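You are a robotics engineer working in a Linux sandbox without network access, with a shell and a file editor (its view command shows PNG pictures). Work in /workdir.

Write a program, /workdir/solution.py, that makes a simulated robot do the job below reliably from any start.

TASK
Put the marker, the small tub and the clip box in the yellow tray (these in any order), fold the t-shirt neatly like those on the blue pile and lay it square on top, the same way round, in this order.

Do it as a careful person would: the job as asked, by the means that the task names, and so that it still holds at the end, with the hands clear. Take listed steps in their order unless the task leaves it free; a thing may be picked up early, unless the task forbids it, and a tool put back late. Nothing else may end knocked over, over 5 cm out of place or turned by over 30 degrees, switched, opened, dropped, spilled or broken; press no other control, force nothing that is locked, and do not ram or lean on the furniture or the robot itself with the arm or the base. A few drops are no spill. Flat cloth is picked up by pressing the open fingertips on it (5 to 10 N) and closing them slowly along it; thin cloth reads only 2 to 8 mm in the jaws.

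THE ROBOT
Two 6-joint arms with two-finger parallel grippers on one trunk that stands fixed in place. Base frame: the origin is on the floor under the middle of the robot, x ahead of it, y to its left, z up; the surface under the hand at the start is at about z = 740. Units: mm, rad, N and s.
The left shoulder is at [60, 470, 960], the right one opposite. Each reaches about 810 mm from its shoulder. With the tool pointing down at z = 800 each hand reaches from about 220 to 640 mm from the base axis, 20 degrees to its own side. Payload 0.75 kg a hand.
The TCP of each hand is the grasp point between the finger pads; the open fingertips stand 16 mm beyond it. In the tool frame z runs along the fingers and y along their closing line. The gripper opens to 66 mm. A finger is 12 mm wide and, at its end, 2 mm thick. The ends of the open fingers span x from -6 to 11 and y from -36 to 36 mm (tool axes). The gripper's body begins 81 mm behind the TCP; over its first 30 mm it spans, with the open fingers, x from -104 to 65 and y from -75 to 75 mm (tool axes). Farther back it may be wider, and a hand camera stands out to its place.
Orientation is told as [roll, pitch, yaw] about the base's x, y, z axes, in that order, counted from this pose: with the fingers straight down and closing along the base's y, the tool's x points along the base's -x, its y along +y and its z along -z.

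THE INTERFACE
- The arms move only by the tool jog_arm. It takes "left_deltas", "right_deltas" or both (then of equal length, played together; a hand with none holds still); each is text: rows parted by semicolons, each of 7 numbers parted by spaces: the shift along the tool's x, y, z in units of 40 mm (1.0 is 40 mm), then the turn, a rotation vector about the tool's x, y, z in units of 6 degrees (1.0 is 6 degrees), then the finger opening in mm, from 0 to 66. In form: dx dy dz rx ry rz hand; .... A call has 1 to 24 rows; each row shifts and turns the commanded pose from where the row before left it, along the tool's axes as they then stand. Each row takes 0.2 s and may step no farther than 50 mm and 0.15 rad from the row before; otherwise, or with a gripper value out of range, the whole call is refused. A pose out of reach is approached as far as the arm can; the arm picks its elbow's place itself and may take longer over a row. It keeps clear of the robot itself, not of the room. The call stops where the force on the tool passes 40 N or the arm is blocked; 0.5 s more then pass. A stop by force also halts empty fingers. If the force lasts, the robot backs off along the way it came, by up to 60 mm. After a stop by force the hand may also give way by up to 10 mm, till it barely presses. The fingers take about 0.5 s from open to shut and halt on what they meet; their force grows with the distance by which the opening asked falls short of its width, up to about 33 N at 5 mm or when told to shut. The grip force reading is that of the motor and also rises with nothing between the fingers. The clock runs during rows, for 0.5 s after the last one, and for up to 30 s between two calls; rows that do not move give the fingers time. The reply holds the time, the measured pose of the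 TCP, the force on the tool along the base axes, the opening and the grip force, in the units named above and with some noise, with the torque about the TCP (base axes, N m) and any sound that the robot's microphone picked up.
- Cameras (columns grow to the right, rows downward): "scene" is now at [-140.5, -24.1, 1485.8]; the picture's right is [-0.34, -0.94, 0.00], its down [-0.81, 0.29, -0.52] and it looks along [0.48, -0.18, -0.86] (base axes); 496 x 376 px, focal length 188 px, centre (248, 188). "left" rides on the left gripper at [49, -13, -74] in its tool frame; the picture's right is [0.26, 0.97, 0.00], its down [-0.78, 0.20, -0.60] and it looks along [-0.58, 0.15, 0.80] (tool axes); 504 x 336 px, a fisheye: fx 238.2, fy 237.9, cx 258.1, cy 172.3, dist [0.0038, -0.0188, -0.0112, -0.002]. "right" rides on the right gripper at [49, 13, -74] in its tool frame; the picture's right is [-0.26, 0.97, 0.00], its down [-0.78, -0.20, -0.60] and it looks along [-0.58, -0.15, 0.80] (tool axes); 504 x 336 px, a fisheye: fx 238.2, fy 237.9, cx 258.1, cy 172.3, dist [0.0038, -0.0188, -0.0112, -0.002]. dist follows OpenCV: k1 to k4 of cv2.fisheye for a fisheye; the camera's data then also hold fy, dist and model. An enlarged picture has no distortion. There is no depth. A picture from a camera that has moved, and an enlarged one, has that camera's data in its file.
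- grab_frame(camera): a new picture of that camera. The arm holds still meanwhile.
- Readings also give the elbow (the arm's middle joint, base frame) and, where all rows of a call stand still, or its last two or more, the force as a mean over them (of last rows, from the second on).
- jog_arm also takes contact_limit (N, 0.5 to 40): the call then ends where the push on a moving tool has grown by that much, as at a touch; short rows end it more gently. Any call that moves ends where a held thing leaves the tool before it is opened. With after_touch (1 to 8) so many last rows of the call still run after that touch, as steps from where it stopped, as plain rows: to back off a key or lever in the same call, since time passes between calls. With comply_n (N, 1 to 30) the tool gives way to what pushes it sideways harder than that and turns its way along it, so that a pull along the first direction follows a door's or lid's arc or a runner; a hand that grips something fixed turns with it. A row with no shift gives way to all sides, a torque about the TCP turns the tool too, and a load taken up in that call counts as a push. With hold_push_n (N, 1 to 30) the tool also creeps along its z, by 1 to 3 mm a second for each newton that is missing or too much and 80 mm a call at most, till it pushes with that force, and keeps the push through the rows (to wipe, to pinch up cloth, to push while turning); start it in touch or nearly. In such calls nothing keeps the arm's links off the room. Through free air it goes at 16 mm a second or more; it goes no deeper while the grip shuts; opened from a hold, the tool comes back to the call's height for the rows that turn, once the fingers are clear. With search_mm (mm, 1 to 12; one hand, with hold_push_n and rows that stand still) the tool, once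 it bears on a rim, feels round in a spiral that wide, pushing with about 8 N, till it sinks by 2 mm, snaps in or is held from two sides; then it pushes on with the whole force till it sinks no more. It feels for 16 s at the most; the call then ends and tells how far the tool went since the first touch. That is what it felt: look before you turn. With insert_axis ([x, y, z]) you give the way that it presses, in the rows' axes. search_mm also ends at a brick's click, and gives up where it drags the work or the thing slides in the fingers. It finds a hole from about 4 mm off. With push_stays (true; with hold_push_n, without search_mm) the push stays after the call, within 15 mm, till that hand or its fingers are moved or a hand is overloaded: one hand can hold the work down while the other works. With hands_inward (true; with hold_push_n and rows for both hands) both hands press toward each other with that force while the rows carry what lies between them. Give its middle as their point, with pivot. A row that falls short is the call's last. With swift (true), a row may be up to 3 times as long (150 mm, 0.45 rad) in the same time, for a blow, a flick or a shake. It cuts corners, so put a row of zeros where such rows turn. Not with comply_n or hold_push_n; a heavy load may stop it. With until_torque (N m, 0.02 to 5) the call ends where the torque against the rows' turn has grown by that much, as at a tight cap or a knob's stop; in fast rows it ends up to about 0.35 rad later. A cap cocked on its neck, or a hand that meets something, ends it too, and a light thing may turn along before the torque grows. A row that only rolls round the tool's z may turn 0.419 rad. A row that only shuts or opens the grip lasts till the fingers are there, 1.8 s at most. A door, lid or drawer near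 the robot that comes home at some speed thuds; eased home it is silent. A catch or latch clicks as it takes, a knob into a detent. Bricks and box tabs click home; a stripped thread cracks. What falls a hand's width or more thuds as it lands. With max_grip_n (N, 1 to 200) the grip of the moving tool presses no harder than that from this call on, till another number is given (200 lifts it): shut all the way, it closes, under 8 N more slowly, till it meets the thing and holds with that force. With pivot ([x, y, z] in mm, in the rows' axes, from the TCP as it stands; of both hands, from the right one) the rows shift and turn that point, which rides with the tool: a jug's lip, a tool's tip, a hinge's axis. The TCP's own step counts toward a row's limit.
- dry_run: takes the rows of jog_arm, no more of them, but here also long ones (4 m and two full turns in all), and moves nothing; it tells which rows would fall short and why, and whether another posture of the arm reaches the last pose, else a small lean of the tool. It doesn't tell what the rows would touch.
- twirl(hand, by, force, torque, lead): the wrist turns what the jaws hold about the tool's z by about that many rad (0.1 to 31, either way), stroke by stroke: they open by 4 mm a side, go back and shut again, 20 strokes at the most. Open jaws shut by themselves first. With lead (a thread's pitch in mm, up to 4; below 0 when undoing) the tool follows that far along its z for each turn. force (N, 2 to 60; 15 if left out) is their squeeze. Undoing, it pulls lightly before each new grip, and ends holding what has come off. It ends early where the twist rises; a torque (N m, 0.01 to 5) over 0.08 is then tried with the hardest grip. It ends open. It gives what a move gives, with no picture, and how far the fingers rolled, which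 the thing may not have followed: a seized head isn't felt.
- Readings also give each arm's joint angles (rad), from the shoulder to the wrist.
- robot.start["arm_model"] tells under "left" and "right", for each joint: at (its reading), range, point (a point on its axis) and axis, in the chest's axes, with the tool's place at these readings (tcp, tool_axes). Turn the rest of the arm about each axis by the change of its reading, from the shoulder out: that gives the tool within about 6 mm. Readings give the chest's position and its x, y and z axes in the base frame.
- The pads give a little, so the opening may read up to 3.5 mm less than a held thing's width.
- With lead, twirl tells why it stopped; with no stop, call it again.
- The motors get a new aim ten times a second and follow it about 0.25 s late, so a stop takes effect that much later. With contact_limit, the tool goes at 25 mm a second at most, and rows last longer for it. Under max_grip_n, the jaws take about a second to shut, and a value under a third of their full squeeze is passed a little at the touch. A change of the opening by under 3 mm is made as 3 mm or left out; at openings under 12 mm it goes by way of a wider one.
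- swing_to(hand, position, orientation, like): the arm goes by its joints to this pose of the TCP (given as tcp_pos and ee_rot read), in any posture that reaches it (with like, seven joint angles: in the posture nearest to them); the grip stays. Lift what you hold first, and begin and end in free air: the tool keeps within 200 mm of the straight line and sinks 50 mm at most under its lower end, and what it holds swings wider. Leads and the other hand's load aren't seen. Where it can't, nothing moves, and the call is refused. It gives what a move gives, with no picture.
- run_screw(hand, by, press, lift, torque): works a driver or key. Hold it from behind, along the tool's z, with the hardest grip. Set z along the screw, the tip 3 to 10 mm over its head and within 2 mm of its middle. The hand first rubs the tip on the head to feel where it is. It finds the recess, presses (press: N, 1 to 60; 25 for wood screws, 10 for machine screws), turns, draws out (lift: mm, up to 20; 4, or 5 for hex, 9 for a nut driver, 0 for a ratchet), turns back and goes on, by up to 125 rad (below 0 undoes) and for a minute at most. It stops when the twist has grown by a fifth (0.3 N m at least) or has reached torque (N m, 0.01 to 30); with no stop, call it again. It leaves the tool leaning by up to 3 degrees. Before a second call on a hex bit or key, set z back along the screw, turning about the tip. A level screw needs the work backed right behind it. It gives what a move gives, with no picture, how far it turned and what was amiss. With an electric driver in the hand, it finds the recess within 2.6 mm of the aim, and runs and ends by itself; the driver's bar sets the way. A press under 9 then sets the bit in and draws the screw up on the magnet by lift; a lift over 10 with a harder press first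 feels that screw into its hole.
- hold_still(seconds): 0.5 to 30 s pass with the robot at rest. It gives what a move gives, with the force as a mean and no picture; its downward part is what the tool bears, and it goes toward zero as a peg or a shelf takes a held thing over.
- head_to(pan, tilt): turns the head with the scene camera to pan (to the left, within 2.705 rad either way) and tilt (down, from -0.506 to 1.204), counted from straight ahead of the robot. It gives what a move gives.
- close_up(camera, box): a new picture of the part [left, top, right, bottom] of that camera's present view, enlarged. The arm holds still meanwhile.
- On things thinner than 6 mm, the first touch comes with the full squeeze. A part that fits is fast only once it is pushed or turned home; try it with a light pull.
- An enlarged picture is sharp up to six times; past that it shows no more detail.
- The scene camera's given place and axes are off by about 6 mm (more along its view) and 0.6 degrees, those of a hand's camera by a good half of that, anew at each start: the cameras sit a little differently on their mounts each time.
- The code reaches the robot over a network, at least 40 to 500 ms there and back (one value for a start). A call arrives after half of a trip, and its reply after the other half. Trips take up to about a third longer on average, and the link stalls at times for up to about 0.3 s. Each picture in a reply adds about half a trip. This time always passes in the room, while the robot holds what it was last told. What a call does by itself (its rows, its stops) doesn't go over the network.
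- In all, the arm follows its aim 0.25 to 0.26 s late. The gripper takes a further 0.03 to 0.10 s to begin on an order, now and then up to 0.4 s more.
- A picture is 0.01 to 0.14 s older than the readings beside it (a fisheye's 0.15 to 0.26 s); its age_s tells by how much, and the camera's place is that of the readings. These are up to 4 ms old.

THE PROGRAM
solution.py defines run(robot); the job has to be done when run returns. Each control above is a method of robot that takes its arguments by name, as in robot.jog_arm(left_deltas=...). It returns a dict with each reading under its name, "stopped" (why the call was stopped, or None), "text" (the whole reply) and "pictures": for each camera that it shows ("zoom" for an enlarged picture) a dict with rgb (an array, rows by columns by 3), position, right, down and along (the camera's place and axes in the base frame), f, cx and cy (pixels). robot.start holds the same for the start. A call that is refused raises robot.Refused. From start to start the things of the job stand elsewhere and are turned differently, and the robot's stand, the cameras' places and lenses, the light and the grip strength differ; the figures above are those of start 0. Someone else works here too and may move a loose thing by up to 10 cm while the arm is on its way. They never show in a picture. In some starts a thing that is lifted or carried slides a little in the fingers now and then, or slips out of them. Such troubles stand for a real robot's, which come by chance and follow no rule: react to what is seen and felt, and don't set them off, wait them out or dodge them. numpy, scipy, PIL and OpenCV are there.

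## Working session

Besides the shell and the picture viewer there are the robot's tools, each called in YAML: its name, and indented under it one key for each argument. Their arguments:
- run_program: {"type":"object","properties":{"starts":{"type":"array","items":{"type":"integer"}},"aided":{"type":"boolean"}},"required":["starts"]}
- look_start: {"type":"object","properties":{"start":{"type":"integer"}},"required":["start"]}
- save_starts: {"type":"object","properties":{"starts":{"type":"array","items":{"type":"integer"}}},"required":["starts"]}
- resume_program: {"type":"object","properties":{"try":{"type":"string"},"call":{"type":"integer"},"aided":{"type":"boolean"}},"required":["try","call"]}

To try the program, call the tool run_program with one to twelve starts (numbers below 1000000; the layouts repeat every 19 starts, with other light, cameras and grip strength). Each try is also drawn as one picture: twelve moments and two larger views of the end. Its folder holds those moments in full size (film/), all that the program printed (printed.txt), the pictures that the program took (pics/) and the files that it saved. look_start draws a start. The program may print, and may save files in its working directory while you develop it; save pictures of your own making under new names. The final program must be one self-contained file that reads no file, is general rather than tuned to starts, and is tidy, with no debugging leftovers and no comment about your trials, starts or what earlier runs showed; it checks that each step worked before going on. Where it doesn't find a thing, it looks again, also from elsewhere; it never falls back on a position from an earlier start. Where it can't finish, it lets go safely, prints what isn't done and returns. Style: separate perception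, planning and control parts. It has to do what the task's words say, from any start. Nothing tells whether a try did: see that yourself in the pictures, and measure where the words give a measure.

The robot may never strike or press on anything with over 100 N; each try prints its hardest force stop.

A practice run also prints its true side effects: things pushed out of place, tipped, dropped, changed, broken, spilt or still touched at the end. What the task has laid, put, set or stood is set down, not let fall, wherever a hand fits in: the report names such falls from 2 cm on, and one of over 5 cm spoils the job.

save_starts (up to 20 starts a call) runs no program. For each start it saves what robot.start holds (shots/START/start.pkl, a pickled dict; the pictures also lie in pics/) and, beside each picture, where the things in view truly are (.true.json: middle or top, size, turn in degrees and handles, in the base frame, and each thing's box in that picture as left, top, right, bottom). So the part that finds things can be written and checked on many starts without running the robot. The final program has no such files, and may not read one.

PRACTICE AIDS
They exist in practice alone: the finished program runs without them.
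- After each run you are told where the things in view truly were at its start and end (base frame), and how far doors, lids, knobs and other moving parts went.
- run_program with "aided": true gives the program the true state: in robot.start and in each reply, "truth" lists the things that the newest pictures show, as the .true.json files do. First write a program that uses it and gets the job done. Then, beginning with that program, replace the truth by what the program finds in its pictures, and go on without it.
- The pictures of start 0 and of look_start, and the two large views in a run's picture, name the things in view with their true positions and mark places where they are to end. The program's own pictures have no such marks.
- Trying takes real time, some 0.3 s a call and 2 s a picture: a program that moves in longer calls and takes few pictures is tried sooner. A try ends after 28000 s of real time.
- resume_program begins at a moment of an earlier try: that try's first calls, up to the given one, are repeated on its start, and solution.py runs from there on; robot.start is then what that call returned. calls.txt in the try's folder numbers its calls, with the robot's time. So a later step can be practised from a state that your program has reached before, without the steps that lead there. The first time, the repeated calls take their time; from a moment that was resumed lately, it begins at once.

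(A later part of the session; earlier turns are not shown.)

```bash
cd /workdir; cat p/d_ctl.py
```

```text
# ---------------------------------------------------------------- control: the body

class Arm:
    """What one hand aims at, and the command that was last sent for it."""

    def __init__(self, hand):
        self.hand = hand
        self.tip, self.axes, self.yaw, self.tilt = None, None, 0.0, UPRIGHT
        self.opening = OPEN
        self.sent = None
        self.trim = (np.zeros(3), np.eye(3))


class Body:
    """Moves the hands to true places and takes pictures with true cameras."""

    ROW_TIME = 0.2
    HEAD = (-0.15, 0.85)

    def __init__(self, robot):
        self.robot, self.state = robot, robot.start
        self.calibration = Calibration()
        self.arms = {hand: Arm(hand) for hand in HANDS}
        self.scene = None
        for hand in HANDS:
            self.adopt(hand)

    # readings

    def reading(self, hand):
        axes = Rotation.from_euler('xyz', self.state[hand + '_ee_rot']).as_matrix() @ TOOL_DOWN
        return vec(*self.state[hand + '_tcp_pos']), axes

    def pose(self, hand):
        """The true fingertips and tool axes."""
        tcp, axes = self.reading(hand)
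        matrix, shift = self.calibration.tool_error(hand, tcp, axes)
        return matrix @ (tcp + TCP_TO_TIP * axes[:, 2]) + shift, matrix @ axes

    def tip(self, hand):
        return self.pose(hand)[0]

    def width(self, hand):
        return self.state[hand + '_gripper_width']

    # pictures

    def look(self, centre, radius):
        """An enlarged scene picture of the table round centre."""
        if self.scene is None:
            self.state = self.robot.head_to(pan=self.HEAD[0], tilt=self.HEAD[1])
            self.scene = Camera(self.robot.grab_frame(camera='scene')['pictures']['scene'])
        point = centre if len(centre) == 3 else at(centre)
        size = vec(*self.scene.rgb.shape[1::-1])
        half = np.minimum(self.scene.focal[0] * radius / self.scene.local(point)[2] * size / size[0], size / 2)
        middle = np.clip(self.scene.project(point), half, size - half)
        reply = self.robot.close_up(camera='scene', box=[int(v) for v in (*(middle - half), *(middle + half))])
        return Camera(reply['pictures']['zoom']).remounted(self.calibration.scene)

    def survey(self):
        return [self.look((560, y), 380) for y in (300, -100, -480, -780)]

    def look_from(self, hand):
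        camera = Camera(self.robot.grab_frame(camera=hand)['pictures'][hand]).remounted(self.calibration.mount[hand])
        return camera.carried(*self.calibration.tool_error(hand, *self.reading(hand)))

    # motion

    def command(self, hand, tip, axes):
        """The pose to send, so that the soft arm comes to rest with its fingertips at tip."""
        tcp = tip - TCP_TO_TIP * axes[:, 2]
        matrix, shift = self.calibration.tool_error(hand, tcp, axes)
        sag = 0.02 * max(norm(tcp[:2] - SHOULDER[hand][:2]) - 280, 0)
        trim = self.arms[hand].trim
        return matrix.T @ (tcp - shift) + vec(0, 0, sag) + trim[0], trim[1] @ matrix.T @ axes

    def adopt(self, hand, turned=True):
        """Takes the place where the hand has got to as its aim and its command."""
        arm = self.arms[hand]
        tcp, axes = self.reading(hand)
        arm.tip, true_axes = self.pose(hand)
        arm.sent = (tcp, axes if turned else arm.sent[1])
        arm.trim = (np.zeros(3), np.eye(3) if turned else arm.trim[1])
        if turned:
            arm.axes, (arm.yaw, arm.tilt) = true_axes, yaw_and_tilt(true_axes, arm.yaw)

    def send(self, rows, **options):
        """rows: for each hand a list of (tcp, axes, opening).  Tells whether all of them ran."""
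        for first in range(0, len(next(iter(rows.values()))), 24):
            texts, turning = {}, {}
            for hand, track in rows.items():
                arm, lines = self.arms[hand], []
                turning[hand] = norm(spin_of(arm.sent[1].T @ track[first:first + 24][-1][1])) > 2
                for tcp, axes, opening in track[first:first + 24]:
                    step = arm.sent[1].T @ (tcp - arm.sent[0]) / 40, spin_of(arm.sent[1].T @ axes) / 6
                    lines.append(' '.join(f'{v:.5f}' for v in (*step[0], *step[1], opening)))
                    arm.sent, arm.opening = (tcp, axes), opening
                texts[hand + '_deltas'] = ';'.join(lines)
            self.state = self.robot.jog_arm(**texts, **options)
            if self.state['stopped']:
                for hand in rows:
                    self.adopt(hand, turning[hand] or 'measured' in self.state['stopped'])
                return False
            short = [hand for hand in rows if f'{hand} hand out of reach' in self.state['text']]
            if 'hold_push_n' not in options and not self.resync(short):
                for hand in rows:
                    self.adopt(hand)
                return False
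        return True

    def move(self, paths, speed=240.0, opening=None, exact=False, **options):
        """paths: for each hand equally many way points (tip, yaw, tilt); yaw and tilt may be left out.
        Unless they are exact, the hands lean as the reach needs it."""
        swift = speed > 245 and not options
        longest, widest = (145.0, 25.0) if swift else (48.0, 8.3)
        rows = {hand: [] for hand in paths}
        for points in zip(*paths.values()):
            last = {hand: rows[hand][-1] if rows[hand] else self.arms[hand].sent for hand in paths}
            legs = {hand: self.leg(hand, last[hand], exact, *point) for hand, point in zip(paths, points)}
            count = int(np.ceil(max(leg[0] for leg in legs.values()) / (speed * self.ROW_TIME) + 1e-6))
            while True:
                tracks = {hand: [leg[1](k / count) for k in range(1, count + 1)] for hand, leg in legs.items()}
                excess = 0.0
                for hand, track in tracks.items():
                    poses = [last[hand]] + track
                    for a, b in zip(poses, poses[1:]):
                        excess = max(excess, norm(b[0] - a[0]) / longest, norm(spin_of(a[1].T @ b[1])) / widest)
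                if excess <= 1:
                    break
                if count > 200:
                    raise Failure('no smooth path for the hands')
                count = int(np.ceil(count * excess))
            for hand, track in tracks.items():
                rows[hand] += [(*pose, self.arms[hand].opening if opening is None else opening) for pose in track]
        return self.send(rows, **(dict(swift=True) if swift else options))

    def leg(self, hand, last, exact, tip, yaw=None, tilt=None):
        """Makes the way point the hand's aim; gives the way's length and the command along it."""
        arm = self.arms[hand]
        start = vec(*arm.tip, arm.yaw, *arm.tilt)
        end = vec(*tip, arm.yaw if yaw is None else yaw, *(arm.tilt if tilt is None else tilt))

        def pose(aim):
            return aim[:3], tool_axes(aim[3], aim[4:]) if exact else tool_pose(hand, aim[:3], aim[3], aim[4:])

        def along(part):
            tcp, axes = self.command(hand, *pose(start + (end - start) * part))
            return tcp + leftover[0] * (1 - part), spin(leftover[1] * (1 - part)) @ axes

        first = self.command(hand, *pose(start))
        leftover = last[0] - first[0], spin_of(last[1] @ first[1].T)
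        (arm.tip, arm.axes), arm.yaw, arm.tilt = pose(end), end[3], end[4:]
        return norm(end[:3] - start[:3]), along

    def shift(self, hands, by, **options):
        return self.move({hand: [(self.arms[hand].tip + by,)] for hand in hands}, **options)

    def settle(self, hands, within=3.0, tries=2):
        """Trims the commands until the hands stand where they aim."""
        for _ in range(tries):
            off = []
            for hand in hands:
                arm = self.arms[hand]
                tip, axes = self.pose(hand)
                turn = spin_of(arm.axes @ axes.T)
                if norm(arm.tip - tip) > within or norm(turn) > 0.5 * within:
                    arm.trim = (limited(arm.trim[0] + arm.tip - tip, 30),
                                spin(limited(spin_of(spin(turn) @ arm.trim[1]), 4)))
                    off.append(hand)
            if not off:
                return
            self.shift(off, np.zeros(3))

    def resync(self, hands, posture=None):
        """Sends the pose anew as a whole, since pressing or falling short leaves the robot's own command unknown.
        Tells whether the robot took it."""
        taken = True
        for hand in hands:
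            tcp, axes = self.arms[hand].sent
            orientation = Rotation.from_matrix(axes @ TOOL_DOWN).as_euler('xyz')
            try:
                self.state = self.robot.swing_to(hand=hand, position=tcp.tolist(), orientation=orientation.tolist(),
                                                 like=posture or self.state[hand + '_joint angles'])
            except self.robot.Refused:
                self.adopt(hand)
                taken = False
        return taken

    def swing(self, hand, tip, yaw):
        """Goes by the joints, into the posture with the elbow up and the forearm unrolled."""
        arm = self.arms[hand]
        arm.tip, arm.yaw, arm.tilt, arm.trim = tip, yaw, UPRIGHT, (np.zeros(3), np.eye(3))
        arm.axes = tool_pose(hand, tip, yaw)
        arm.sent = self.command(hand, tip, arm.axes)
        self.resync([hand], [float(-SIDE[hand] * np.radians(azimuth(hand, tip))), 0.0, 0.0, 1.4, 0.0, 1.6, 0.0])

    def fingers(self, hands, opening=None, rows=2, **options):
        """Rows that stand still, while the fingers go to the opening or keep theirs."""
        done = self.send({hand: [(*self.arms[hand].sent, self.arms[hand].opening if opening is None else opening)] * rows
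                          for hand in hands}, **options)
        if done and 'hold_push_n' in options:
            for hand in hands:
                self.adopt(hand, turned=False)
        return done

    def above(self, holds, height, **options):
        """Goes to that height over the holds, with their openings."""
        for hand, hold in holds.items():
            self.arms[hand].opening = hold.opening
        return self.move({hand: [hold.above(height)] for hand, hold in holds.items()}, **options)

    def down(self, hands):
        """Straight down, in the tools' axes."""
        return unit(sum(self.arms[hand].axes.T @ vec(0, 0, -1) for hand in hands)).tolist()

    def drag(self, starts, ends, height, push):
        """Presses the fingertips on what lies at that height at the starts, and draws it to the ends."""
        hands = list(starts)
        self.above(starts, height + 130, speed=500)
        self.above(starts, height + 26)
        self.settle(hands)
        self.above(starts, height - 1, speed=100)
        self.fingers(hands, rows=4, hold_push_n=push, insert_axis=self.down(hands))
        if all(abs(self.tip(hand)[2] - TABLE - height) < 14 for hand in hands):
            self.move({hand: [(at(hold.xy, self.arms[hand].tip[2] - TABLE), hold.yaw)] for hand, hold in ends.items()},
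                      speed=120, hold_push_n=push, insert_axis=self.down(hands))
        for hand in hands:
            self.adopt(hand, turned=False)
        self.shift(hands, vec(0, 0, 120))
        self.resync(hands)

    # hands out of the way, calibration

    def park(self, aside=(), hands=HANDS):
        """Takes the hands out of the camera's way; those named go beside the trunk."""
        rests = {hand: (vec(130, 720 * SIDE[hand], 1070), 50 * SIDE[hand]) if hand in aside
                 else (vec(340, 480 * SIDE[hand], 980), 0) for hand in hands}
        away = {hand: [(*rest, UPRIGHT)] for hand, rest in rests.items() if norm(self.tip(hand) - rest[0]) > 40}
        if away:
            self.move(away, speed=600)
        for hand in away:
            if norm(self.tip(hand) - rests[hand][0]) > 60:
                self.swing(hand, *rests[hand])

    def calibrate(self):
        """Looks at the table with all three cameras; the stands are (x, y, z, yaw, lean) of the left hand."""
        stands = [(350, 400, 985, 0, 0), (550, 300, 985, 50, 0), (550, 300, 985, -70, 0), (570, 170, 985, -35, 25),
                  (330, 150, 985, -30, 0), (450, 300, 940, 0, -20), (650, 400, 965, 0, 20)]
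        for hand in HANDS:
            self.swing(hand, vec(130, 720 * SIDE[hand], 1070), 50 * SIDE[hand])
        views, shots = self.survey(), []
        for lower in (0, 40):
            for x, y, z, yaw, lean in stands:
                tips = {hand: vec(x, y * SIDE[hand], z - lower) for hand in HANDS}
                self.move({hand: [(tip, yaw * SIDE[hand], lean * toward(azimuth(hand, tip)))] for hand, tip in tips.items()}, speed=400)
                self.fingers(HANDS, OPEN)
                shots += [(hand, *self.reading(hand), self.look_from(hand)) for hand in HANDS]
            if self.calibration.solve(views, shots):
                return self.park()
        raise Failure('the cameras do not agree on where the table is')
```

```bash
cd /workdir; cat p/e_steps.py
```

```text
# ---------------------------------------------------------------- control: the tray and the small things

class Tidying:
    """Fills the tray, and slides it out of the shirt's way and back."""

    def __init__(self, body):
        self.body = body
        self.home = None

    def find(self, kind, near=(520, 180), radius=450):
        """Looks with the scene camera, then with the hands out of its way, then with the left hand's camera."""
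        body = self.body
        frame = locate(kind, body.look(near, radius))
        if frame:
            return frame
        body.shift([LEFT], vec(0, 0, max(TABLE + 150 - body.tip(LEFT)[2], 0)))
        body.park(aside=[LEFT])
        for xy in ((480, 200), (700, 380), (650, -50)):
            frame = frame or locate(kind, body.look(xy, 400))
        for xy in ((420, 250), (600, 300), (600, 100), (420, 50)):
            if not frame:
                body.move({LEFT: [(at(xy, 260), -30, UPRIGHT)]}, speed=400)
                frame = locate(kind, body.look_from(LEFT))
        if not frame:
            raise Failure(f'the {kind.name} is not to be seen')
        return frame

    def hover(self, item, frame, others):
        """Follows the thing from above until it has lain still for two looks; gives the grasp."""
        body, still = self.body, 0
        grasp = plan_grasp(item, frame, others)
        body.move({LEFT: [grasp.above(160)]}, speed=500, opening=item.opening)
        for _ in range(8):
            body.move({LEFT: [grasp.above(80)]})
            body.settle([LEFT], within=4)
            seen = locate(item.kind, body.look_from(LEFT)) or self.find(item.kind)
            still = still + 1 if seen.near(frame, 4 if still else 10, 180 if item.kind is TUB else 8, 180) else 0
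            if not still:
                grasp = plan_grasp(item, seen, others)
            else:
                grasp = replace(grasp, xy=grasp.xy + seen.origin - frame.origin)
            frame = seen
            if still == 2:
                break
        return grasp

    def holds(self, item):
        return abs(self.body.width(LEFT) - item.width) < 7

    def put_in(self, item, frame, others):
        """One try; whether it worked shows at the next look."""
        body = self.body
        grasp = self.hover(item, frame, others)
        if body.move({LEFT: [grasp.above(55), grasp.above(item.height)]}, speed=100):
            body.fingers([LEFT], 0, rows=1, max_grip_n=15)
        height = body.tip(LEFT)[2] - TABLE
        if self.holds(item) and body.move({LEFT: [grasp.above(height + 80)]}, speed=150):
            goal = grasp
            with suppress(Failure):
                goal = plan_set_down(item, grasp, self.find(TRAY))
            if self.holds(item) and body.move({LEFT: [goal.above(height + 75)]}, speed=200) and self.holds(item):
                body.move({LEFT: [goal.above(height + 40)]})
                body.settle([LEFT])
                body.move({LEFT: [goal.above(height + TRAY_FLOOR - 2)]}, speed=60)
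        self.release()

    def release(self):
        body = self.body
        body.fingers([LEFT], min(body.width(LEFT) + 14, OPEN))
        arm = body.arms[LEFT]
        body.move({LEFT: [(arm.tip - 25 * arm.axes[:, 2],), (at(arm.tip - 25 * arm.axes[:, 2], 140),)]})
        body.park()

    def fill(self):
        for rounds_left in range(7, -1, -1):
            camera = self.body.look((520, 180), 450)
            places = {kind: locate(kind, camera) or self.find(kind) for kind in (TRAY, TUB, BOX, MARKER)}
            outside = [item for item in ITEMS if not lies_in(places[TRAY], item.kind, places[item.kind])]
            if not outside:
                return
            if rounds_left:
                frame = places.pop(outside[0].kind)
                self.put_in(outside[0], frame, places.items())
        raise Failure(f'the {outside[0].kind.name} could not be put in the tray')

    def slide(self, goal):
        """Takes the tray by its left wall and slides it to the goal."""
        body = self.body
        for tries_left in range(4, -1, -1):
            tray = self.find(TRAY, self.find(TRAY).origin, 250)
            if tray.near(goal, 12, 5, 180):
                return
            if not tries_left:
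                raise Failure('the tray does not go to its place')
            yaw = wrap(tray.angle - 45, 180) + 45
            handle = Frame(tray.origin, yaw).place(TRAY_HANDLE)
            body.move({LEFT: [(at(handle, 130), yaw, UPRIGHT)]}, speed=400, opening=30)
            body.move({LEFT: [(at(handle, 60),)]})
            body.settle([LEFT])
            if body.move({LEFT: [(at(handle, 12),)]}, speed=100):
                body.fingers([LEFT], 0, rows=1, max_grip_n=200)
                if 1 < body.width(LEFT) < 7:
                    body.move({LEFT: [(at(goal.place(TRAY_HANDLE), 14), goal.angle)]}, speed=120)
                    body.settle([LEFT], within=5, tries=1)
            self.release()

    def clear_away(self):
        self.home = self.find(TRAY)
        self.slide(TRAY_ASIDE)

    def put_back(self):
        if not self.home:
            return
        way = np.linspace(TRAY_ASIDE.origin, self.home.origin, 30)
        if is_blue(TABLE_MAP.view([self.body.look((520, 180), 450)]))[tuple(TABLE_MAP.cell(way).T[::-1].astype(int))].sum() > 2:
            raise Failure('the t-shirt lies in its way')
        self.slide(self.home)


# ---------------------------------------------------------------- control: the pile

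class Pile:
    """Keeps track of the pile by the print on top of it, draws it between the hands and pushes it back."""

    def __init__(self, body):
        self.body = body
        self.home = self.frame = None
        self.print_height, self.from_print = PILE_HEIGHT - 5, ((0, PILE_LENGTH / 2), 0.0)

    def prints(self, cameras):
        return find_prints(TABLE_MAP, TABLE_MAP.view(cameras, TABLE + self.print_height))

    def candidates(self, cameras):
        frames = [frame.moved(*self.from_print) for frame in self.prints(cameras)]
        return [frame for frame in frames if abs(wrap(frame.angle)) < 60]

    def find(self, near=None):
        """The pile's frame, with its origin in the middle."""
        body = self.body
        body.park(aside=[RIGHT] if near is None or near[1] < -400 else [])
        found = [] if near is None else self.candidates([body.look(near, 320)])
        if not found:
            body.park(aside=HANDS)
            found = self.candidates(body.survey())
        if not found:
            raise Failure('the pile is not to be seen')
        self.frame = min(found, key=lambda frame: frame.origin[1])
        self.home = self.home or self.frame
        return self.frame

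    def covered_by(self, shirt, height):
        """From now on the pile is known by the print of the shirt that lies on it."""
        self.print_height, self.from_print = height, (shirt.local(self.frame.origin), self.frame.angle - shirt.angle)

    def footprint(self, margin):
        return np.all(abs(self.frame.local(TABLE_MAP.xy)) < vec(PILE_HALF, PILE_LENGTH / 2) + margin, -1)

    def fetch(self):
        self.find(self.frame.origin)
        for tries in range(5):
            if self.frame.near(PILE_BETWEEN, *((15, 4) if tries < 2 else (25, 8))):
                return
            if tries < 4:
                both = self.frame.near(PILE_BETWEEN, 70, 45)
                grips = {LEFT: (90, 110), RIGHT: (-60, -70)} if both else {RIGHT: (106, 45)}
                self.body.drag(*plan_drawing(self.frame, PILE_BETWEEN, grips), PILE_HEIGHT, 12)
                self.find(PILE_BETWEEN.origin)
        raise Failure('the pile does not come between the hands')

    def push(self, hand, path):
        body = self.body

        def pose(frame, back, height):
            return at(frame.place((back, 0)), height), frame.angle - 90, -28 * frame.axes[0]

        body.move({hand: [pose(path[0], 50, 180)]}, speed=500, opening=OPEN)
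        body.move({hand: [pose(path[0], 42, 45)]})
        body.settle([hand], within=4)
        if body.move({hand: [pose(path[0], 40, 12)]}, speed=100):
            body.settle([hand], tries=1)
            body.move({hand: [pose(frame, 0, 13) for frame in path]}, speed=110)
        arm = body.arms[hand]
        body.move({hand: [(arm.tip + vec(*path[-1].axes[0] * 30, 8),), (arm.tip + vec(*path[-1].axes[0] * 45, 180),)]})

    def put_back(self):
        if not self.home:
            return
        self.find(self.frame.origin)
        for _ in range(6):
            way = self.frame.local(self.home.origin)
            if way[0] > -15 or norm(way) < 25:
                break
            hand = LEFT if self.frame.origin[1] > -215 else RIGHT
            path, end = plan_push(self.frame, self.home, self.frame.origin[1] + 270 if hand == LEFT else 1000)
            self.push(hand, path)
            self.find(end.origin)
        if not self.frame.near(self.home, 40, 22):
            raise Failure('the pile is not back in its place')


# ---------------------------------------------------------------- control: the shirt

class Folding:
    """Shakes the shirt out, folds it across and lays it on the pile."""

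    def __init__(self, body, pile):
        self.body, self.pile = body, pile

    def see(self, height, angle=None):
        """The cloth, and the shirt's frame if it lies face up with its collar toward about that angle."""
        body = self.body
        body.park()
        rgb = TABLE_MAP.view([body.look((500, y), 420) for y in (-300, 250)], TABLE + height)
        cloth = Cloth(TABLE_MAP, rgb, self.pile.footprint(25))
        for shirt in find_prints(TABLE_MAP, rgb) if angle else []:
            if abs(wrap(shirt.angle - angle)) < 35:
                return cloth, Frame(shirt.origin, angle + wrap(shirt.angle - angle))
        return cloth, None

    def pinch(self, holds, enough, onward=None, clear=28):
        """Pinches the cloth up at the holds.  A hand that gets less than enough between its fingers tries again,
        by onward farther on.  Gives the holds as they were taken."""
        body, holds, hands = self.body, dict(holds), list(holds)
        body.above(holds, 110, speed=500)
        for tries_left, push in ((2, 10), (1, 12), (0, 12)):
            body.above({hand: holds[hand] for hand in hands}, clear)
            body.settle(hands)
            body.above({hand: holds[hand] for hand in hands}, 2, speed=100)
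            pressing = dict(hold_push_n=push, insert_axis=body.down(hands))
            for _ in range(3):
                before = {hand: body.tip(hand)[2] for hand in hands}
                body.fingers(hands, rows=3, **pressing)
                if all(body.state[hand + '_force'][2] > 0.6 * push or before[hand] - body.tip(hand)[2] < 1.5 for hand in hands):
                    break
            body.fingers(hands, 0, max_grip_n=200, **pressing)
            hands = [hand for hand in hands if body.width(hand) < enough[hand]]
            if not hands or not tries_left:
                break
            body.fingers(hands, 62)
            body.shift(hands, vec(0, 0, clear), speed=80)
            body.resync(hands)
            for hand in hands:
                holds[hand] = replace(holds[hand], xy=holds[hand].xy + (onward or {}).get(hand, 0), opening=62)
        body.shift(HANDS, vec(0, 0, LIFT), speed=80)
        body.resync(HANDS)
        self.check_hold()
        return holds

    def check_hold(self):
        if min(self.body.width(hand) for hand in HANDS) < 1.2:
            raise Mishap('the t-shirt is not in both hands')

    def carry(self, paths, speed, exact=True):
        done = self.body.move(paths, speed=speed, exact=exact)
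        self.check_hold()
        if not done:
            raise Mishap('the hands were stopped with the t-shirt')

    def let_go(self, opening, away=(0, 0)):
        body = self.body
        body.fingers(HANDS, opening)
        body.move({hand: [(body.arms[hand].tip + vec(*away, 50),), (body.arms[hand].tip + vec(*away, 70) * 2,)] for hand in HANDS},
                  speed=200)

    def put_down(self):
        """Draws whatever the hands still hold onto the table and lays it down there."""
        body = self.body
        for hand in HANDS:
            if body.width(hand) < 1.2:
                body.fingers([hand], 40)
                body.shift([hand], vec(0, 0, max(TABLE + 200 - body.tip(hand)[2], 0)))
        holding = [hand for hand in HANDS if body.arms[hand].opening == 0]
        if len(holding) == 1:
            body.park(hands=set(HANDS) - set(holding))
            side = SIDE[holding[0]]
            body.move({holding[0]: [(at((450, 150 * side), 660), 0, UPRIGHT), (at((620, 200 * side), 420),),
                                    (at((560, 300 * side), 200),)]})
        if holding:
            middle = np.mean([body.tip(hand) for hand in holding], 0)
            body.shift(holding, vec(np.clip(middle[0], 450, 560) - middle[0], 0, 0))
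            floor = 90 if self.pile.frame and self.pile.frame.origin[1] > -450 else 50
            body.shift(holding, vec(0, 0, TABLE + floor - min(body.tip(hand)[2] for hand in holding)), speed=150)
            body.fingers(holding, 40)
            body.shift(holding, vec(0, 0, 140))

    def shake_out(self):
        holds = self.pinch(plan_shaking_holds(self.see(4)[0]), {LEFT: 1.5, RIGHT: 1.5}, clear=35)
        for paths, speed in zip(plan_shaking(holds), (400, 240, 240)):
            self.carry(paths, speed, exact=False)
        self.let_go(40, (-8, 0))

    def smooth(self):
        """Draws the wrinkles out of the open shirt; gives its frame and the line of its hem."""
        for tries_left in (2, 1, 0):
            cloth, shirt = self.see(4, 100)
            if not shirt:
                break
            hem = cloth.lower_edge(shirt)
            shorter_side = min(SMOOTHING_LINES, key=hem)
            lack = SHIRT_LENGTH - hem(shorter_side)
            if -25 < lack < (SMOOTH if tries_left else 70):
                return shirt, hem
            if not tries_left or not 0 < lack < 130:
                break
            self.body.drag(*plan_smoothing(shirt, hem, shorter_side), 4, 8)
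        raise Mishap('the t-shirt does not lie open and smooth')

    def fold_across(self, shirt, hem):
        turn, draw = plan_cross_fold(shirt, self.pinch(plan_cross_holds(shirt, hem), {LEFT: 2.8, RIGHT: 2.8}))
        self.carry(turn, 220)
        self.body.fingers(HANDS)
        self.carry(draw, 170)
        self.let_go(22)
        self.see_folded()

    def see_folded(self):
        """The frame of the cross-folded shirt and its length."""
        cloth, shirt = self.see(8, 180)
        if shirt:
            fold = cloth.lower_edge(shirt)(0)
            if abs(fold - PILE_LENGTH) < 50:
                return shirt, fold
        raise Mishap('the t-shirt is not folded across')

    def lay_on_pile(self):
        body, pile = self.body, self.pile
        shirt, fold = self.see_folded()
        holds = self.pinch(plan_side_holds(shirt, fold), {LEFT: 2.6, RIGHT: 5.0}, {RIGHT: 18 * shirt.axes[1]})
        turn, lay = plan_laying(shirt, fold, holds, pile.frame)
        self.carry(turn, 200)
        body.fingers(HANDS, rows=3)
        self.carry(lay, 155)
        self.let_go(22, 10 * pile.frame.axes[0])
        body.park()
        height = PILE_HEIGHT + 20
        rgb = TABLE_MAP.view([body.look(at(pile.frame.origin, height), 320)], TABLE + height)
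        for laid in find_prints(TABLE_MAP, rgb):
            pile.covered_by(laid, height)
            if pile.frame.near(laid.moved((0, PILE_LENGTH / 2)), 30, 10):
                return
        raise Failure('the t-shirt does not lie square on the pile')

    def run(self):
        for tries_left in (2, 1, 0):
            try:
                self.shake_out()
                self.fold_across(*self.smooth())
                break
            except Mishap:
                if not tries_left:
                    raise
                self.put_down()
        self.pile.fetch()
        self.lay_on_pile()


# ---------------------------------------------------------------- control: the job

def run(robot):
    body = Body(robot)
    tidying, pile = Tidying(body), Pile(body)
    folding = Folding(body, pile)

    def attempt(what, *steps):
        try:
            for step in steps:
                step()
            return True
        except (Failure, robot.Refused) as trouble:
            print(f'Not done: {what} ({trouble}).')
            with suppress(Failure, robot.Refused):
                folding.put_down()
                body.park()
            return False

    if attempt('the three things are not all in the tray, and the t-shirt is not folded', body.calibrate, tidying.fill):
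        attempt('the t-shirt is not folded neatly on the pile', pile.find, tidying.clear_away, folding.run)
        attempt('the pile is not where it stood', pile.put_back)
        attempt('the filled tray is not where it stood', tidying.put_back, tidying.fill)
```

```bash
cd /workdir; cat p/b_see.py p/b1_things.py p/b2_cloth.py p/c1_things.py
```

```text
# ---------------------------------------------------------------- perception: cameras

class Camera:
    """A picture with the place and lens of the camera that took it."""

    def __init__(self, picture):
        self.rgb = np.ascontiguousarray(picture['rgb'])
        self.position = np.array(picture['position'], float)
        self.axes = np.array([picture[key] for key in ('right', 'down', 'along')], float).T
        self.focal = vec(picture['f'], picture.get('fy', picture['f']))
        self.centre = vec(picture['cx'], picture['cy'])
        self.fisheye = picture['dist'] if picture.get('model') == 'fisheye' else None

    def placed(self, position, axes):
        other = object.__new__(Camera)
        other.__dict__.update(self.__dict__, position=position, axes=axes)
        return other

    def remounted(self, error):
        """The camera turned and shifted along its own axes."""
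        return self.placed(self.position + self.axes @ error[3:6], self.axes @ spin(error[:3]))

    def carried(self, matrix, shift):
        return self.placed(matrix @ self.position + shift, matrix @ self.axes)

    def local(self, points):
        return (points - self.position) @ self.axes

    def project(self, points):
        local = self.local(points)
        flat, depth = local[..., :2], local[..., 2]
        if self.fisheye is None:
            scale, seen = 1 / np.maximum(depth, 1.0), depth > 1
        else:
            radius = norm(flat) + 1e-9
            angle = np.arctan2(radius, depth)
            scale, seen = angle * np.polyval([*self.fisheye[::-1], 1], angle ** 2) / radius, angle < 1.0
        return np.where(seen[..., None], self.centre + self.focal * flat * scale[..., None], -99.0)

    def hit(self, rays, z=TABLE):
        """Where rays, given in the camera's axes, meet the level z."""
        rays = rays @ self.axes.T
        return (self.position + rays * ((z - self.position[2]) / rays[..., 2:]))[..., :2]


class Map:
    """A grid over a part of the table, for views from above: rows run along -x, columns along -y."""

    def __init__(self, x_range, y_range, step):
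        self.corner, self.step = vec(x_range[1], y_range[1]), step
        self.xy = np.stack(np.meshgrid(np.arange(x_range[1], x_range[0], -step),
                                       np.arange(y_range[1], y_range[0], -step), indexing='ij'), -1)

    def sample(self, camera, image, z=TABLE):
        """The image laid onto the level z, and where it covers the grid."""
        pixel = camera.project(np.dstack([self.xy, np.full(self.xy.shape[:2], z)])).astype(np.float32) - 0.5
        covered = np.all((pixel > 1) & (pixel < vec(*image.shape[1::-1]) - 2), -1)
        return cv2.remap(image, pixel, None, cv2.INTER_LINEAR), covered

    def view(self, cameras, z=TABLE):
        out = np.zeros(self.xy.shape[:2] + (3,), np.uint8)
        for camera in cameras:
            image, covered = self.sample(camera, camera.rgb, z)
            out[covered] = image[covered]
        return out

    def place(self, cells):
        """xy of cells given as OpenCV points (column, row)."""
        return self.corner - self.step * np.asarray(cells, float)[..., ::-1]

    def cell(self, xy):
        return ((self.corner - np.asarray(xy)[..., :2]) / self.step)[..., ::-1]

    def read(self, image, xy):
        return ndimage.map_coordinates(image, np.moveaxis(self.cell(xy), -1, 0)[::-1], float, order=1, mode='nearest')


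def channels(rgb):
    return np.moveaxis(rgb.astype(np.float32), -1, 0)


def is_table(rgb):
    r, g, b = channels(cv2.GaussianBlur(rgb, (0, 0), 1))
    return (g > 70) & (b < 1.02 * g) & (b > 0.5 * g) & (r < 1.3 * g) & (r > 0.75 * g)


def is_blue(rgb):
    r, g, b = channels(rgb)
    return ((b - r) > 0.12 * (b + r + 20)) & (b > 1.08 * g)


def is_dark(rgb):
    return (rgb.max(-1) < 60) & (np.ptp(rgb, axis=-1) < 18)


def blobs(mask, least=1):
    """The connected parts of a mask that have at least so many cells, the largest first."""
    _, labels, stats, _ = cv2.connectedComponentsWithStats(mask.astype(np.uint8))
    areas = stats[1:, cv2.CC_STAT_AREA]
    return [labels == k + 1 for k in np.argsort(-areas) if areas[k] >= least]


def outline(grid, blob):
    contours = cv2.findContours(blob.astype(np.uint8), cv2.RETR_EXTERNAL, cv2.CHAIN_APPROX_NONE)[0]
    return grid.place(max(contours, key=len)[:, 0])


# ---------------------------------------------------------------- perception: calibration

class Calibration:
    """Finds the offsets of the joints and the camera mounts from the grain of the table top,
    which the hands' cameras and the scene camera see alike."""

    PATCH = 22
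    SCENE_SPREAD = [0.4] * 3 + [4.5] * 3
    ARM_SPREAD = [1, 1, 1, 3, 3, 3] + [10, 10, 3] + [0.25] * 3 + [2.5] * 3

    def __init__(self):
        self.scene = np.zeros(6)
        self.arm = {hand: np.zeros(9) for hand in HANDS}
        self.mount = {hand: np.zeros(6) for hand in HANDS}
        self.grid = Map((TABLE_FRONT + 10, 900), (-985, 510), 1.5)

    def tool_error(self, hand, tcp, axes):
        return arm_error(joint_axes(hand, tcp, axes), self.arm[hand])

    def grain(self, camera):
        brightness = np.log(camera.rgb[..., :2].mean(-1, dtype=np.float32) + 10)
        bare = cv2.erode(is_table(camera.rgb).astype(np.float32), np.ones((7, 7)))
        both, covered = self.grid.sample(camera, np.dstack([brightness, bare]))
        weight = (covered & (both[..., 1] > 0.9)).astype(np.float32)
        if camera.fisheye is not None:
            weight *= norm(self.grid.xy - camera.position[:2]) < 2 * (camera.position[2] - TABLE)
        fine, coarse = (cv2.GaussianBlur(both[..., 0] * weight, (0, 0), sigma)
                        / (cv2.GaussianBlur(weight, (0, 0), sigma) + 1e-4) for sigma in (1.3, 6))
        return np.clip(fine - coarse, -0.03, 0.03) * weight, weight

    def match(self, camera, reference, search):
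        """Rays of the camera to patches of the table, and the patches' places in the reference."""
        grain, weight = self.grain(camera)
        half, margin = self.PATCH, self.PATCH + search
        usable = cv2.blur(weight * reference[1], (2 * half, 2 * half)) > 0.8
        rays, places = [], []
        for row in range(margin, grain.shape[0] - margin, half):
            for col in range(margin, grain.shape[1] - margin, half):
                if not usable[row, col]:
                    continue
                score = cv2.matchTemplate(reference[0][row - margin:row + margin, col - margin:col + margin],
                                          grain[row - half:row + half, col - half:col + half], cv2.TM_CCOEFF_NORMED)
                _, best, _, (u, v) = cv2.minMaxLoc(score)
                if best > 0.35 and 0 < u < 2 * search and 0 < v < 2 * search:
                    fine = [(a - c) / (2 * (a - 2 * b + c) - 1e-9) for a, b, c in (score[v, u - 1:u + 2], score[v - 1:v + 2, u])]
                    rays.append(camera.local(at(self.grid.xy[row, col])))
                    places.append(self.grid.place(vec(col + u, row + v) - search + fine))
        return np.array(rays), np.array(places)

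    def refine(self, camera, reference, error):
        """Matches from coarse to fine; gives the camera's error and the rays and places that agree with it."""
        for search, tolerances in ((24, (10, 3, 1.5)), (8, (1.5,)), (4, (1.5,))):
            rays, places = self.match(camera.remounted(error), reference, search)
            if len(rays) < 10:
                return error, [], []
            for tolerance in tolerances:
                error = least_squares(lambda e: np.r_[(camera.remounted(e).hit(rays) - places).ravel(), e[:3] / 5, e[3:] / 15],
                                      error, loss='cauchy', f_scale=tolerance).x
        agree = norm(camera.remounted(error).hit(rays) - places) < 2.5
        agree &= agree.mean() >= 0.7
        return error, rays[agree], places[agree]

    def register(self, camera, reference, likely):
        """The best match from the likely error of the camera or, if that is poor, from others round it."""
        best = likely, [], []
        for guess in [likely] + [vec(*(6 * toward(angle)), 0, 0, 0, 0) for angle in range(0, 360, 60)]:
            best = max(best, self.refine(camera, reference, guess), key=lambda found: len(found[1]))
            if len(best[1]) >= 45:
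                break
        return best

    def solve(self, scene_views, shots):
        """shots: (hand, read TCP, read tool axes, camera).  Tells whether there was enough to go by."""
        reference = np.zeros((2,) + self.grid.xy.shape[:2], np.float32)
        for view in scene_views:
            seen = np.array(self.grain(view))
            reference = np.where(seen[1] > 0, seen, reference)
        scene, pairs, likely = scene_views[0], [], {hand: np.zeros(6) for hand in HANDS}
        for hand, tcp, axes, camera in shots:
            error, rays, places = self.register(camera, reference, likely[hand])
            if len(rays) >= 30:
                likely[hand] = error
                pairs.append((hand, joint_axes(hand, tcp, axes), camera, rays, scene.local(np.c_[places, np.full(len(places), TABLE)])))
        if any(sum(pair[0] == hand for pair in pairs) < 3 for hand in HANDS):
            return False
        spread = vec(*self.SCENE_SPREAD, *self.ARM_SPREAD, *self.ARM_SPREAD)
        usual = {hand: vec(450, 300 * SIDE[hand], 800) for hand in HANDS}

        def misfit(values):
            self.scene = values[:6]
            self.arm = {LEFT: values[6:15], RIGHT: values[21:30]}
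            self.mount = {LEFT: values[15:21], RIGHT: values[30:36]}
            true_scene, out = scene.remounted(self.scene), [values / spread]
            for hand, joints, camera, rays, scene_rays in pairs:
                true = camera.remounted(self.mount[hand]).carried(*arm_error(joints, self.arm[hand]))
                out.append((true.hit(rays) - true_scene.hit(scene_rays)).ravel() / 2.5)
            for hand, tcp in usual.items():
                matrix, shift = self.tool_error(hand, tcp, TOOL_DOWN)
                out.append((matrix @ tcp + shift - tcp) * vec(0.3, 0.3, 1.5))
            return np.concatenate(out)

        misfit(least_squares(misfit, np.zeros(len(spread)), loss='soft_l1', x_scale=spread, ftol=1e-4).x)
        return True



# ---------------------------------------------------------------- perception: the tray and the small things

@dataclass(frozen=True)
class Kind:
    """A thing known by the hue of its coloured part: a block with round corners, longest along u."""
    name: str
    hues: tuple
    size: tuple
    corner: float
    heights: tuple

    def coloured(self, rgb):
        hue, saturation, value = channels(cv2.cvtColor(rgb.astype(np.float32), cv2.COLOR_RGB2HSV))
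        return ((hue - self.hues[0]) % 360 < self.hues[1] - self.hues[0]) & (saturation > 0.62) & (value > 30)

    def distance(self, frame, xy):
        """How far the points lie outside the thing."""
        beyond = abs(frame.local(xy)) - vec(*self.size) / 2 + self.corner
        return norm(np.maximum(beyond, 0)) + np.minimum(beyond.max(-1), 0) - self.corner

    def extent(self, frame, eye, level):
        """How far the thing, seen from eye against the level, extends in each of the compass directions."""
        own = abs(COMPASS @ frame.axes.T) @ (vec(*self.size) / 2 - self.corner) + self.corner
        scales = (eye[2] - level) / (eye[2] - TABLE - vec(*self.heights))
        return COMPASS @ eye[:2] + np.outer(scales, COMPASS @ (frame.origin - eye[:2]) + own).max(0)


COMPASS = toward(np.arange(0.0, 360.0, 10.0)).T
TRAY = Kind('tray', (33, 58), (220, 150), 10, (2, 30))
TUB = Kind('small tub', (100, 165), (50, 50), 25, (36, 47))
BOX = Kind('clip box', (9, 31), (70, 45), 1, (1, 28))
MARKER = Kind('marker', (-15, 8), (118, 14), 3, (3, 16))


def locate(kind, camera):
    """The frame of the thing in this picture, or None."""
    grid, level = Map((TABLE_FRONT - 30, TABLE_BACK), (-350, TABLE_LEFT + 50), 1.0), TABLE + np.mean(kind.heights)
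    layers, covered = grid.sample(camera, np.dstack([kind.coloured(camera.rgb), is_dark(camera.rgb)]).astype(np.float32), level)
    hidden = cv2.dilate((~covered | (layers[..., 1] > 0.5)).astype(np.uint8), np.ones((7, 7)))
    mask = cv2.morphologyEx((covered & (layers[..., 0] > 0.5)).astype(np.uint8), cv2.MORPH_OPEN, np.ones((3, 3)))
    best, least = None, 5.0
    for blob in blobs(cv2.morphologyEx(mask, cv2.MORPH_CLOSE, np.ones((9, 9))), 0.25 * np.prod(kind.size))[:3]:
        points = outline(grid, blob)
        outermost = points[np.argmax(points @ COMPASS.T, 0)]
        extent, cut_off = np.sum(outermost * COMPASS, 1) + 0.5, grid.read(hidden, outermost) > 0.5

        def misfit(values):
            x, y, angle, swell = values
            excess = kind.extent(Frame((x, y), angle), camera.position, level) + swell - extent
            return np.r_[np.where(cut_off & (excess > 0), 0.03 * excess, excess), swell, swell]

        middle, long_way, _ = main_axis(grid.xy[blob])
        fit = least_squares(misfit, vec(*middle, long_way + 90, 0), loss='cauchy', f_scale=2.5)
        error = np.percentile(abs(fit.fun), 70) + 0.5 * abs(fit.x[3])
        if error < least and cut_off.mean() < 0.6:
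            best, least = Frame(fit.x[:2], wrap(fit.x[2], 180)), error
    return best


# ---------------------------------------------------------------- perception: cloth

SHIRT_LENGTH = 679.0
PRINT_LENGTH, PRINT_PLACE, PRINT_SLANT = 143.0, vec(-3.5, 189), 1.6
PILE_HALF, PILE_LENGTH, PILE_HEIGHT = 143.0, 372.0, 39.0
TABLE_MAP = Map((170, TABLE_BACK), (TABLE_RIGHT, TABLE_LEFT + 25), 1.25)


def read_print(grid, ink, red, blue):
    """The shirt's frame if the ink is its chest print: a white word with a line of orange letters below it."""
    warmth = red / blue
    white = np.median(warmth[ink & (blue >= np.percentile(blue[ink], 75))])
    word = grid.xy[ink & (red > 0.6 * np.percentile(red[ink], 90)) & (warmth < 1.12 * white)]
    if len(word) * grid.step ** 2 < 800:
        return None
    middle, along, length = main_axis(word)
    letters = Frame(middle, along + 90).local(grid.xy[ink & (warmth >= np.percentile(warmth[ink], 88))])
    angle = wrap(along + 90 + PRINT_SLANT + 180 * (np.median(letters[:, 1]) < 0))
    return Frame(middle, angle).moved(-PRINT_PLACE) if abs(length - PRINT_LENGTH) < 45 else None


def find_prints(grid, rgb):
    """The frames, with their origin between the collar's tips, of all shirts whose chest print is in view."""
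    red, _, blue = channels(rgb) + 5
    frames = []
    for cloth in blobs(is_blue(rgb), 20000 / grid.step ** 2):
        ink = (ndimage.binary_erosion(ndimage.binary_fill_holes(cloth), iterations=6)
               & (red / blue > np.median((red / blue)[cloth]) + 0.2) & (red > 1.5 * np.median(red[cloth])))
        patches = blobs(cv2.dilate(ink.astype(np.uint8), np.ones((int(24 / grid.step),) * 2)), 5000 / grid.step ** 2)
        frames += [read_print(grid, ink & patch, red, blue) for patch in patches]
    return [frame for frame in frames if frame]


class Cloth:
    """The outline of the largest piece of blue cloth in a view from above."""

    def __init__(self, grid, rgb, ignore=False):
        self.grid = grid
        parts = blobs(is_blue(rgb) & ~np.asarray(ignore), 10000 / grid.step ** 2)
        if not parts:
            raise Failure('the t-shirt is not to be seen')
        self.mask = ndimage.binary_fill_holes(parts[0])
        self.depth = grid.step * (ndimage.distance_transform_edt(self.mask) - ndimage.distance_transform_edt(~self.mask)
                                  - self.mask + 0.5)

    def inside(self, xy):
        """How far inside the outline the points lie."""
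        return self.grid.read(self.depth, np.atleast_2d(xy))

    def end(self, frame, starts, way):
        """For each start (u, v), how far the cloth goes on from there in the direction way of the frame."""
        steps = np.arange(0.0, 600.0)
        return np.array([steps[np.argmax(self.inside(frame.place(start + np.outer(steps, way))) < 0)] for start in starts])

    def lower_edge(self, shirt):
        """The straight line that gives v along the cloth's lower edge for each u of the shirt's frame."""
        across = np.arange(-140.0, 141.0, 20.0)
        return np.poly1d(theilslopes(200 + self.end(shirt, [(u, 200) for u in across], (0, 1)), across, method='joint')[:2])

    def outermost_hold(self, direction, opening, margin):
        """The place farthest out in the direction where both open fingertips stand that far within the cloth, and the yaw."""
        places = self.grid.xy[(self.depth > 9) & (self.depth < 60) & (self.grid.xy[..., 0] > TABLE_FRONT + 35)]
        best = (-np.inf,)
        for yaw in direction + np.arange(-90.0, 90.0, 5.0):
            spread = opening / 2 * toward(yaw + 90)
            depth = np.minimum(self.inside(places + spread), self.inside(places - spread))
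            merit = places @ toward(direction) + 2 * np.minimum(depth, margin)
            best = max(best, (merit.max(), *places[np.argmax(merit)], yaw))
        return vec(*best[1:3]), best[3]


# ---------------------------------------------------------------- planning: the tray and the small things

@dataclass(frozen=True)
class Item:
    """How a small thing is taken: its width, the fingertips' height, the jaws' opening, the turns from its length
    and the shifts along it that a grasp may have, and its place (u, v) in the tray."""
    kind: Kind
    width: float
    height: float
    opening: float
    turns: tuple
    shifts: tuple
    slot: tuple
    rolls: bool = False


ITEMS = (Item(TUB, 49, 16, 66, tuple(range(-90, 90, 10)), (0,), (55, 25)),
         Item(BOX, 44, 6, 64, (0, -8, 8), (0, -12, 12), (-45, 22)),
         Item(MARKER, 17, 4, 42, (0, -10, 10, -20, 20, -30, 30), (0, -15, 15, -30, 30, -45, 45), (0, -40), rolls=True))
TRAY_FLOOR = 4.0
TRAY_HANDLE = (108, 0)
TRAY_ASIDE = Frame((770, 472), 90)


@dataclass(frozen=True)
class Grasp:
    """shift is the grasp's distance from the thing's middle along the yaw; lean is (ahead, to the left)."""
    xy: np.ndarray
    yaw: float
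    shift: float
    lean: np.ndarray

    def above(self, height):
        return at(self.xy, height), self.yaw, self.lean[0] * toward(self.yaw) + self.lean[1] * toward(self.yaw + 90)


def plan_grasp(item, frame, others):
    """The grasp of the left hand that is within reach, leans least and keeps clear of the others (kind, frame)."""
    leans = np.stack(np.meshgrid(np.arange(-45.0, 46), np.arange(-40.0, 41)), -1).reshape(-1, 2)
    outward, best = azimuth(LEFT, frame.origin), (np.inf, None)
    for turn in item.turns:
        yaw = outward + wrap(frame.angle - 90 + turn - outward, 180)
        axes = np.array([toward(yaw), toward(yaw + 90)])
        for shift in item.shifts:
            xy = frame.place((shift, 0))
            fingers = xy + np.outer([-1, 1], axes[1]) * (item.opening / 2 + 4)
            crowding = sum(np.maximum(12 - kind.distance(other, fingers), 0).sum() for kind, other in others)
            beyond, straight, stretched = strain(LEFT, at(xy, item.height), leans @ axes)
            costs = (3 * beyond + straight + stretched + abs(leans) @ (0.05, 0.15 if item.rolls else 0.4) + 2 * crowding
                     + 0.1 * abs(shift) + (0.01 * abs(yaw - outward) if item.kind is TUB else 0.2 * abs(turn)))
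            k = np.argmin(costs)
            if costs[k] < best[0] and beyond[k] < 25:
                best = costs[k], Grasp(xy, yaw, np.copysign(shift, (xy - frame.origin) @ axes[0]), leans[k])
    if best[1] is None:
        raise Failure(f'the {item.kind.name} is out of reach')
    return best[1]


def plan_set_down(item, grasp, tray):
    """The hand's pose that sets the thing level in its place in the tray."""
    slot = tray.place(item.slot)
    if item.kind is TUB:
        yaw = grasp.yaw + azimuth(LEFT, slot) - azimuth(LEFT, grasp.xy)
    else:
        yaw = grasp.yaw + wrap(tray.angle - 90 - grasp.yaw, 180)
    return Grasp(slot + grasp.shift * toward(yaw), yaw, grasp.shift, grasp.lean * (1, not item.rolls))


def lies_in(tray, kind, frame):
    ends = frame.place(np.outer([-1, 1], ((kind.size[0] - kind.size[1]) / 2, 0)))
    return TRAY.distance(tray, ends).max() < 4 - kind.size[1] / 2
```

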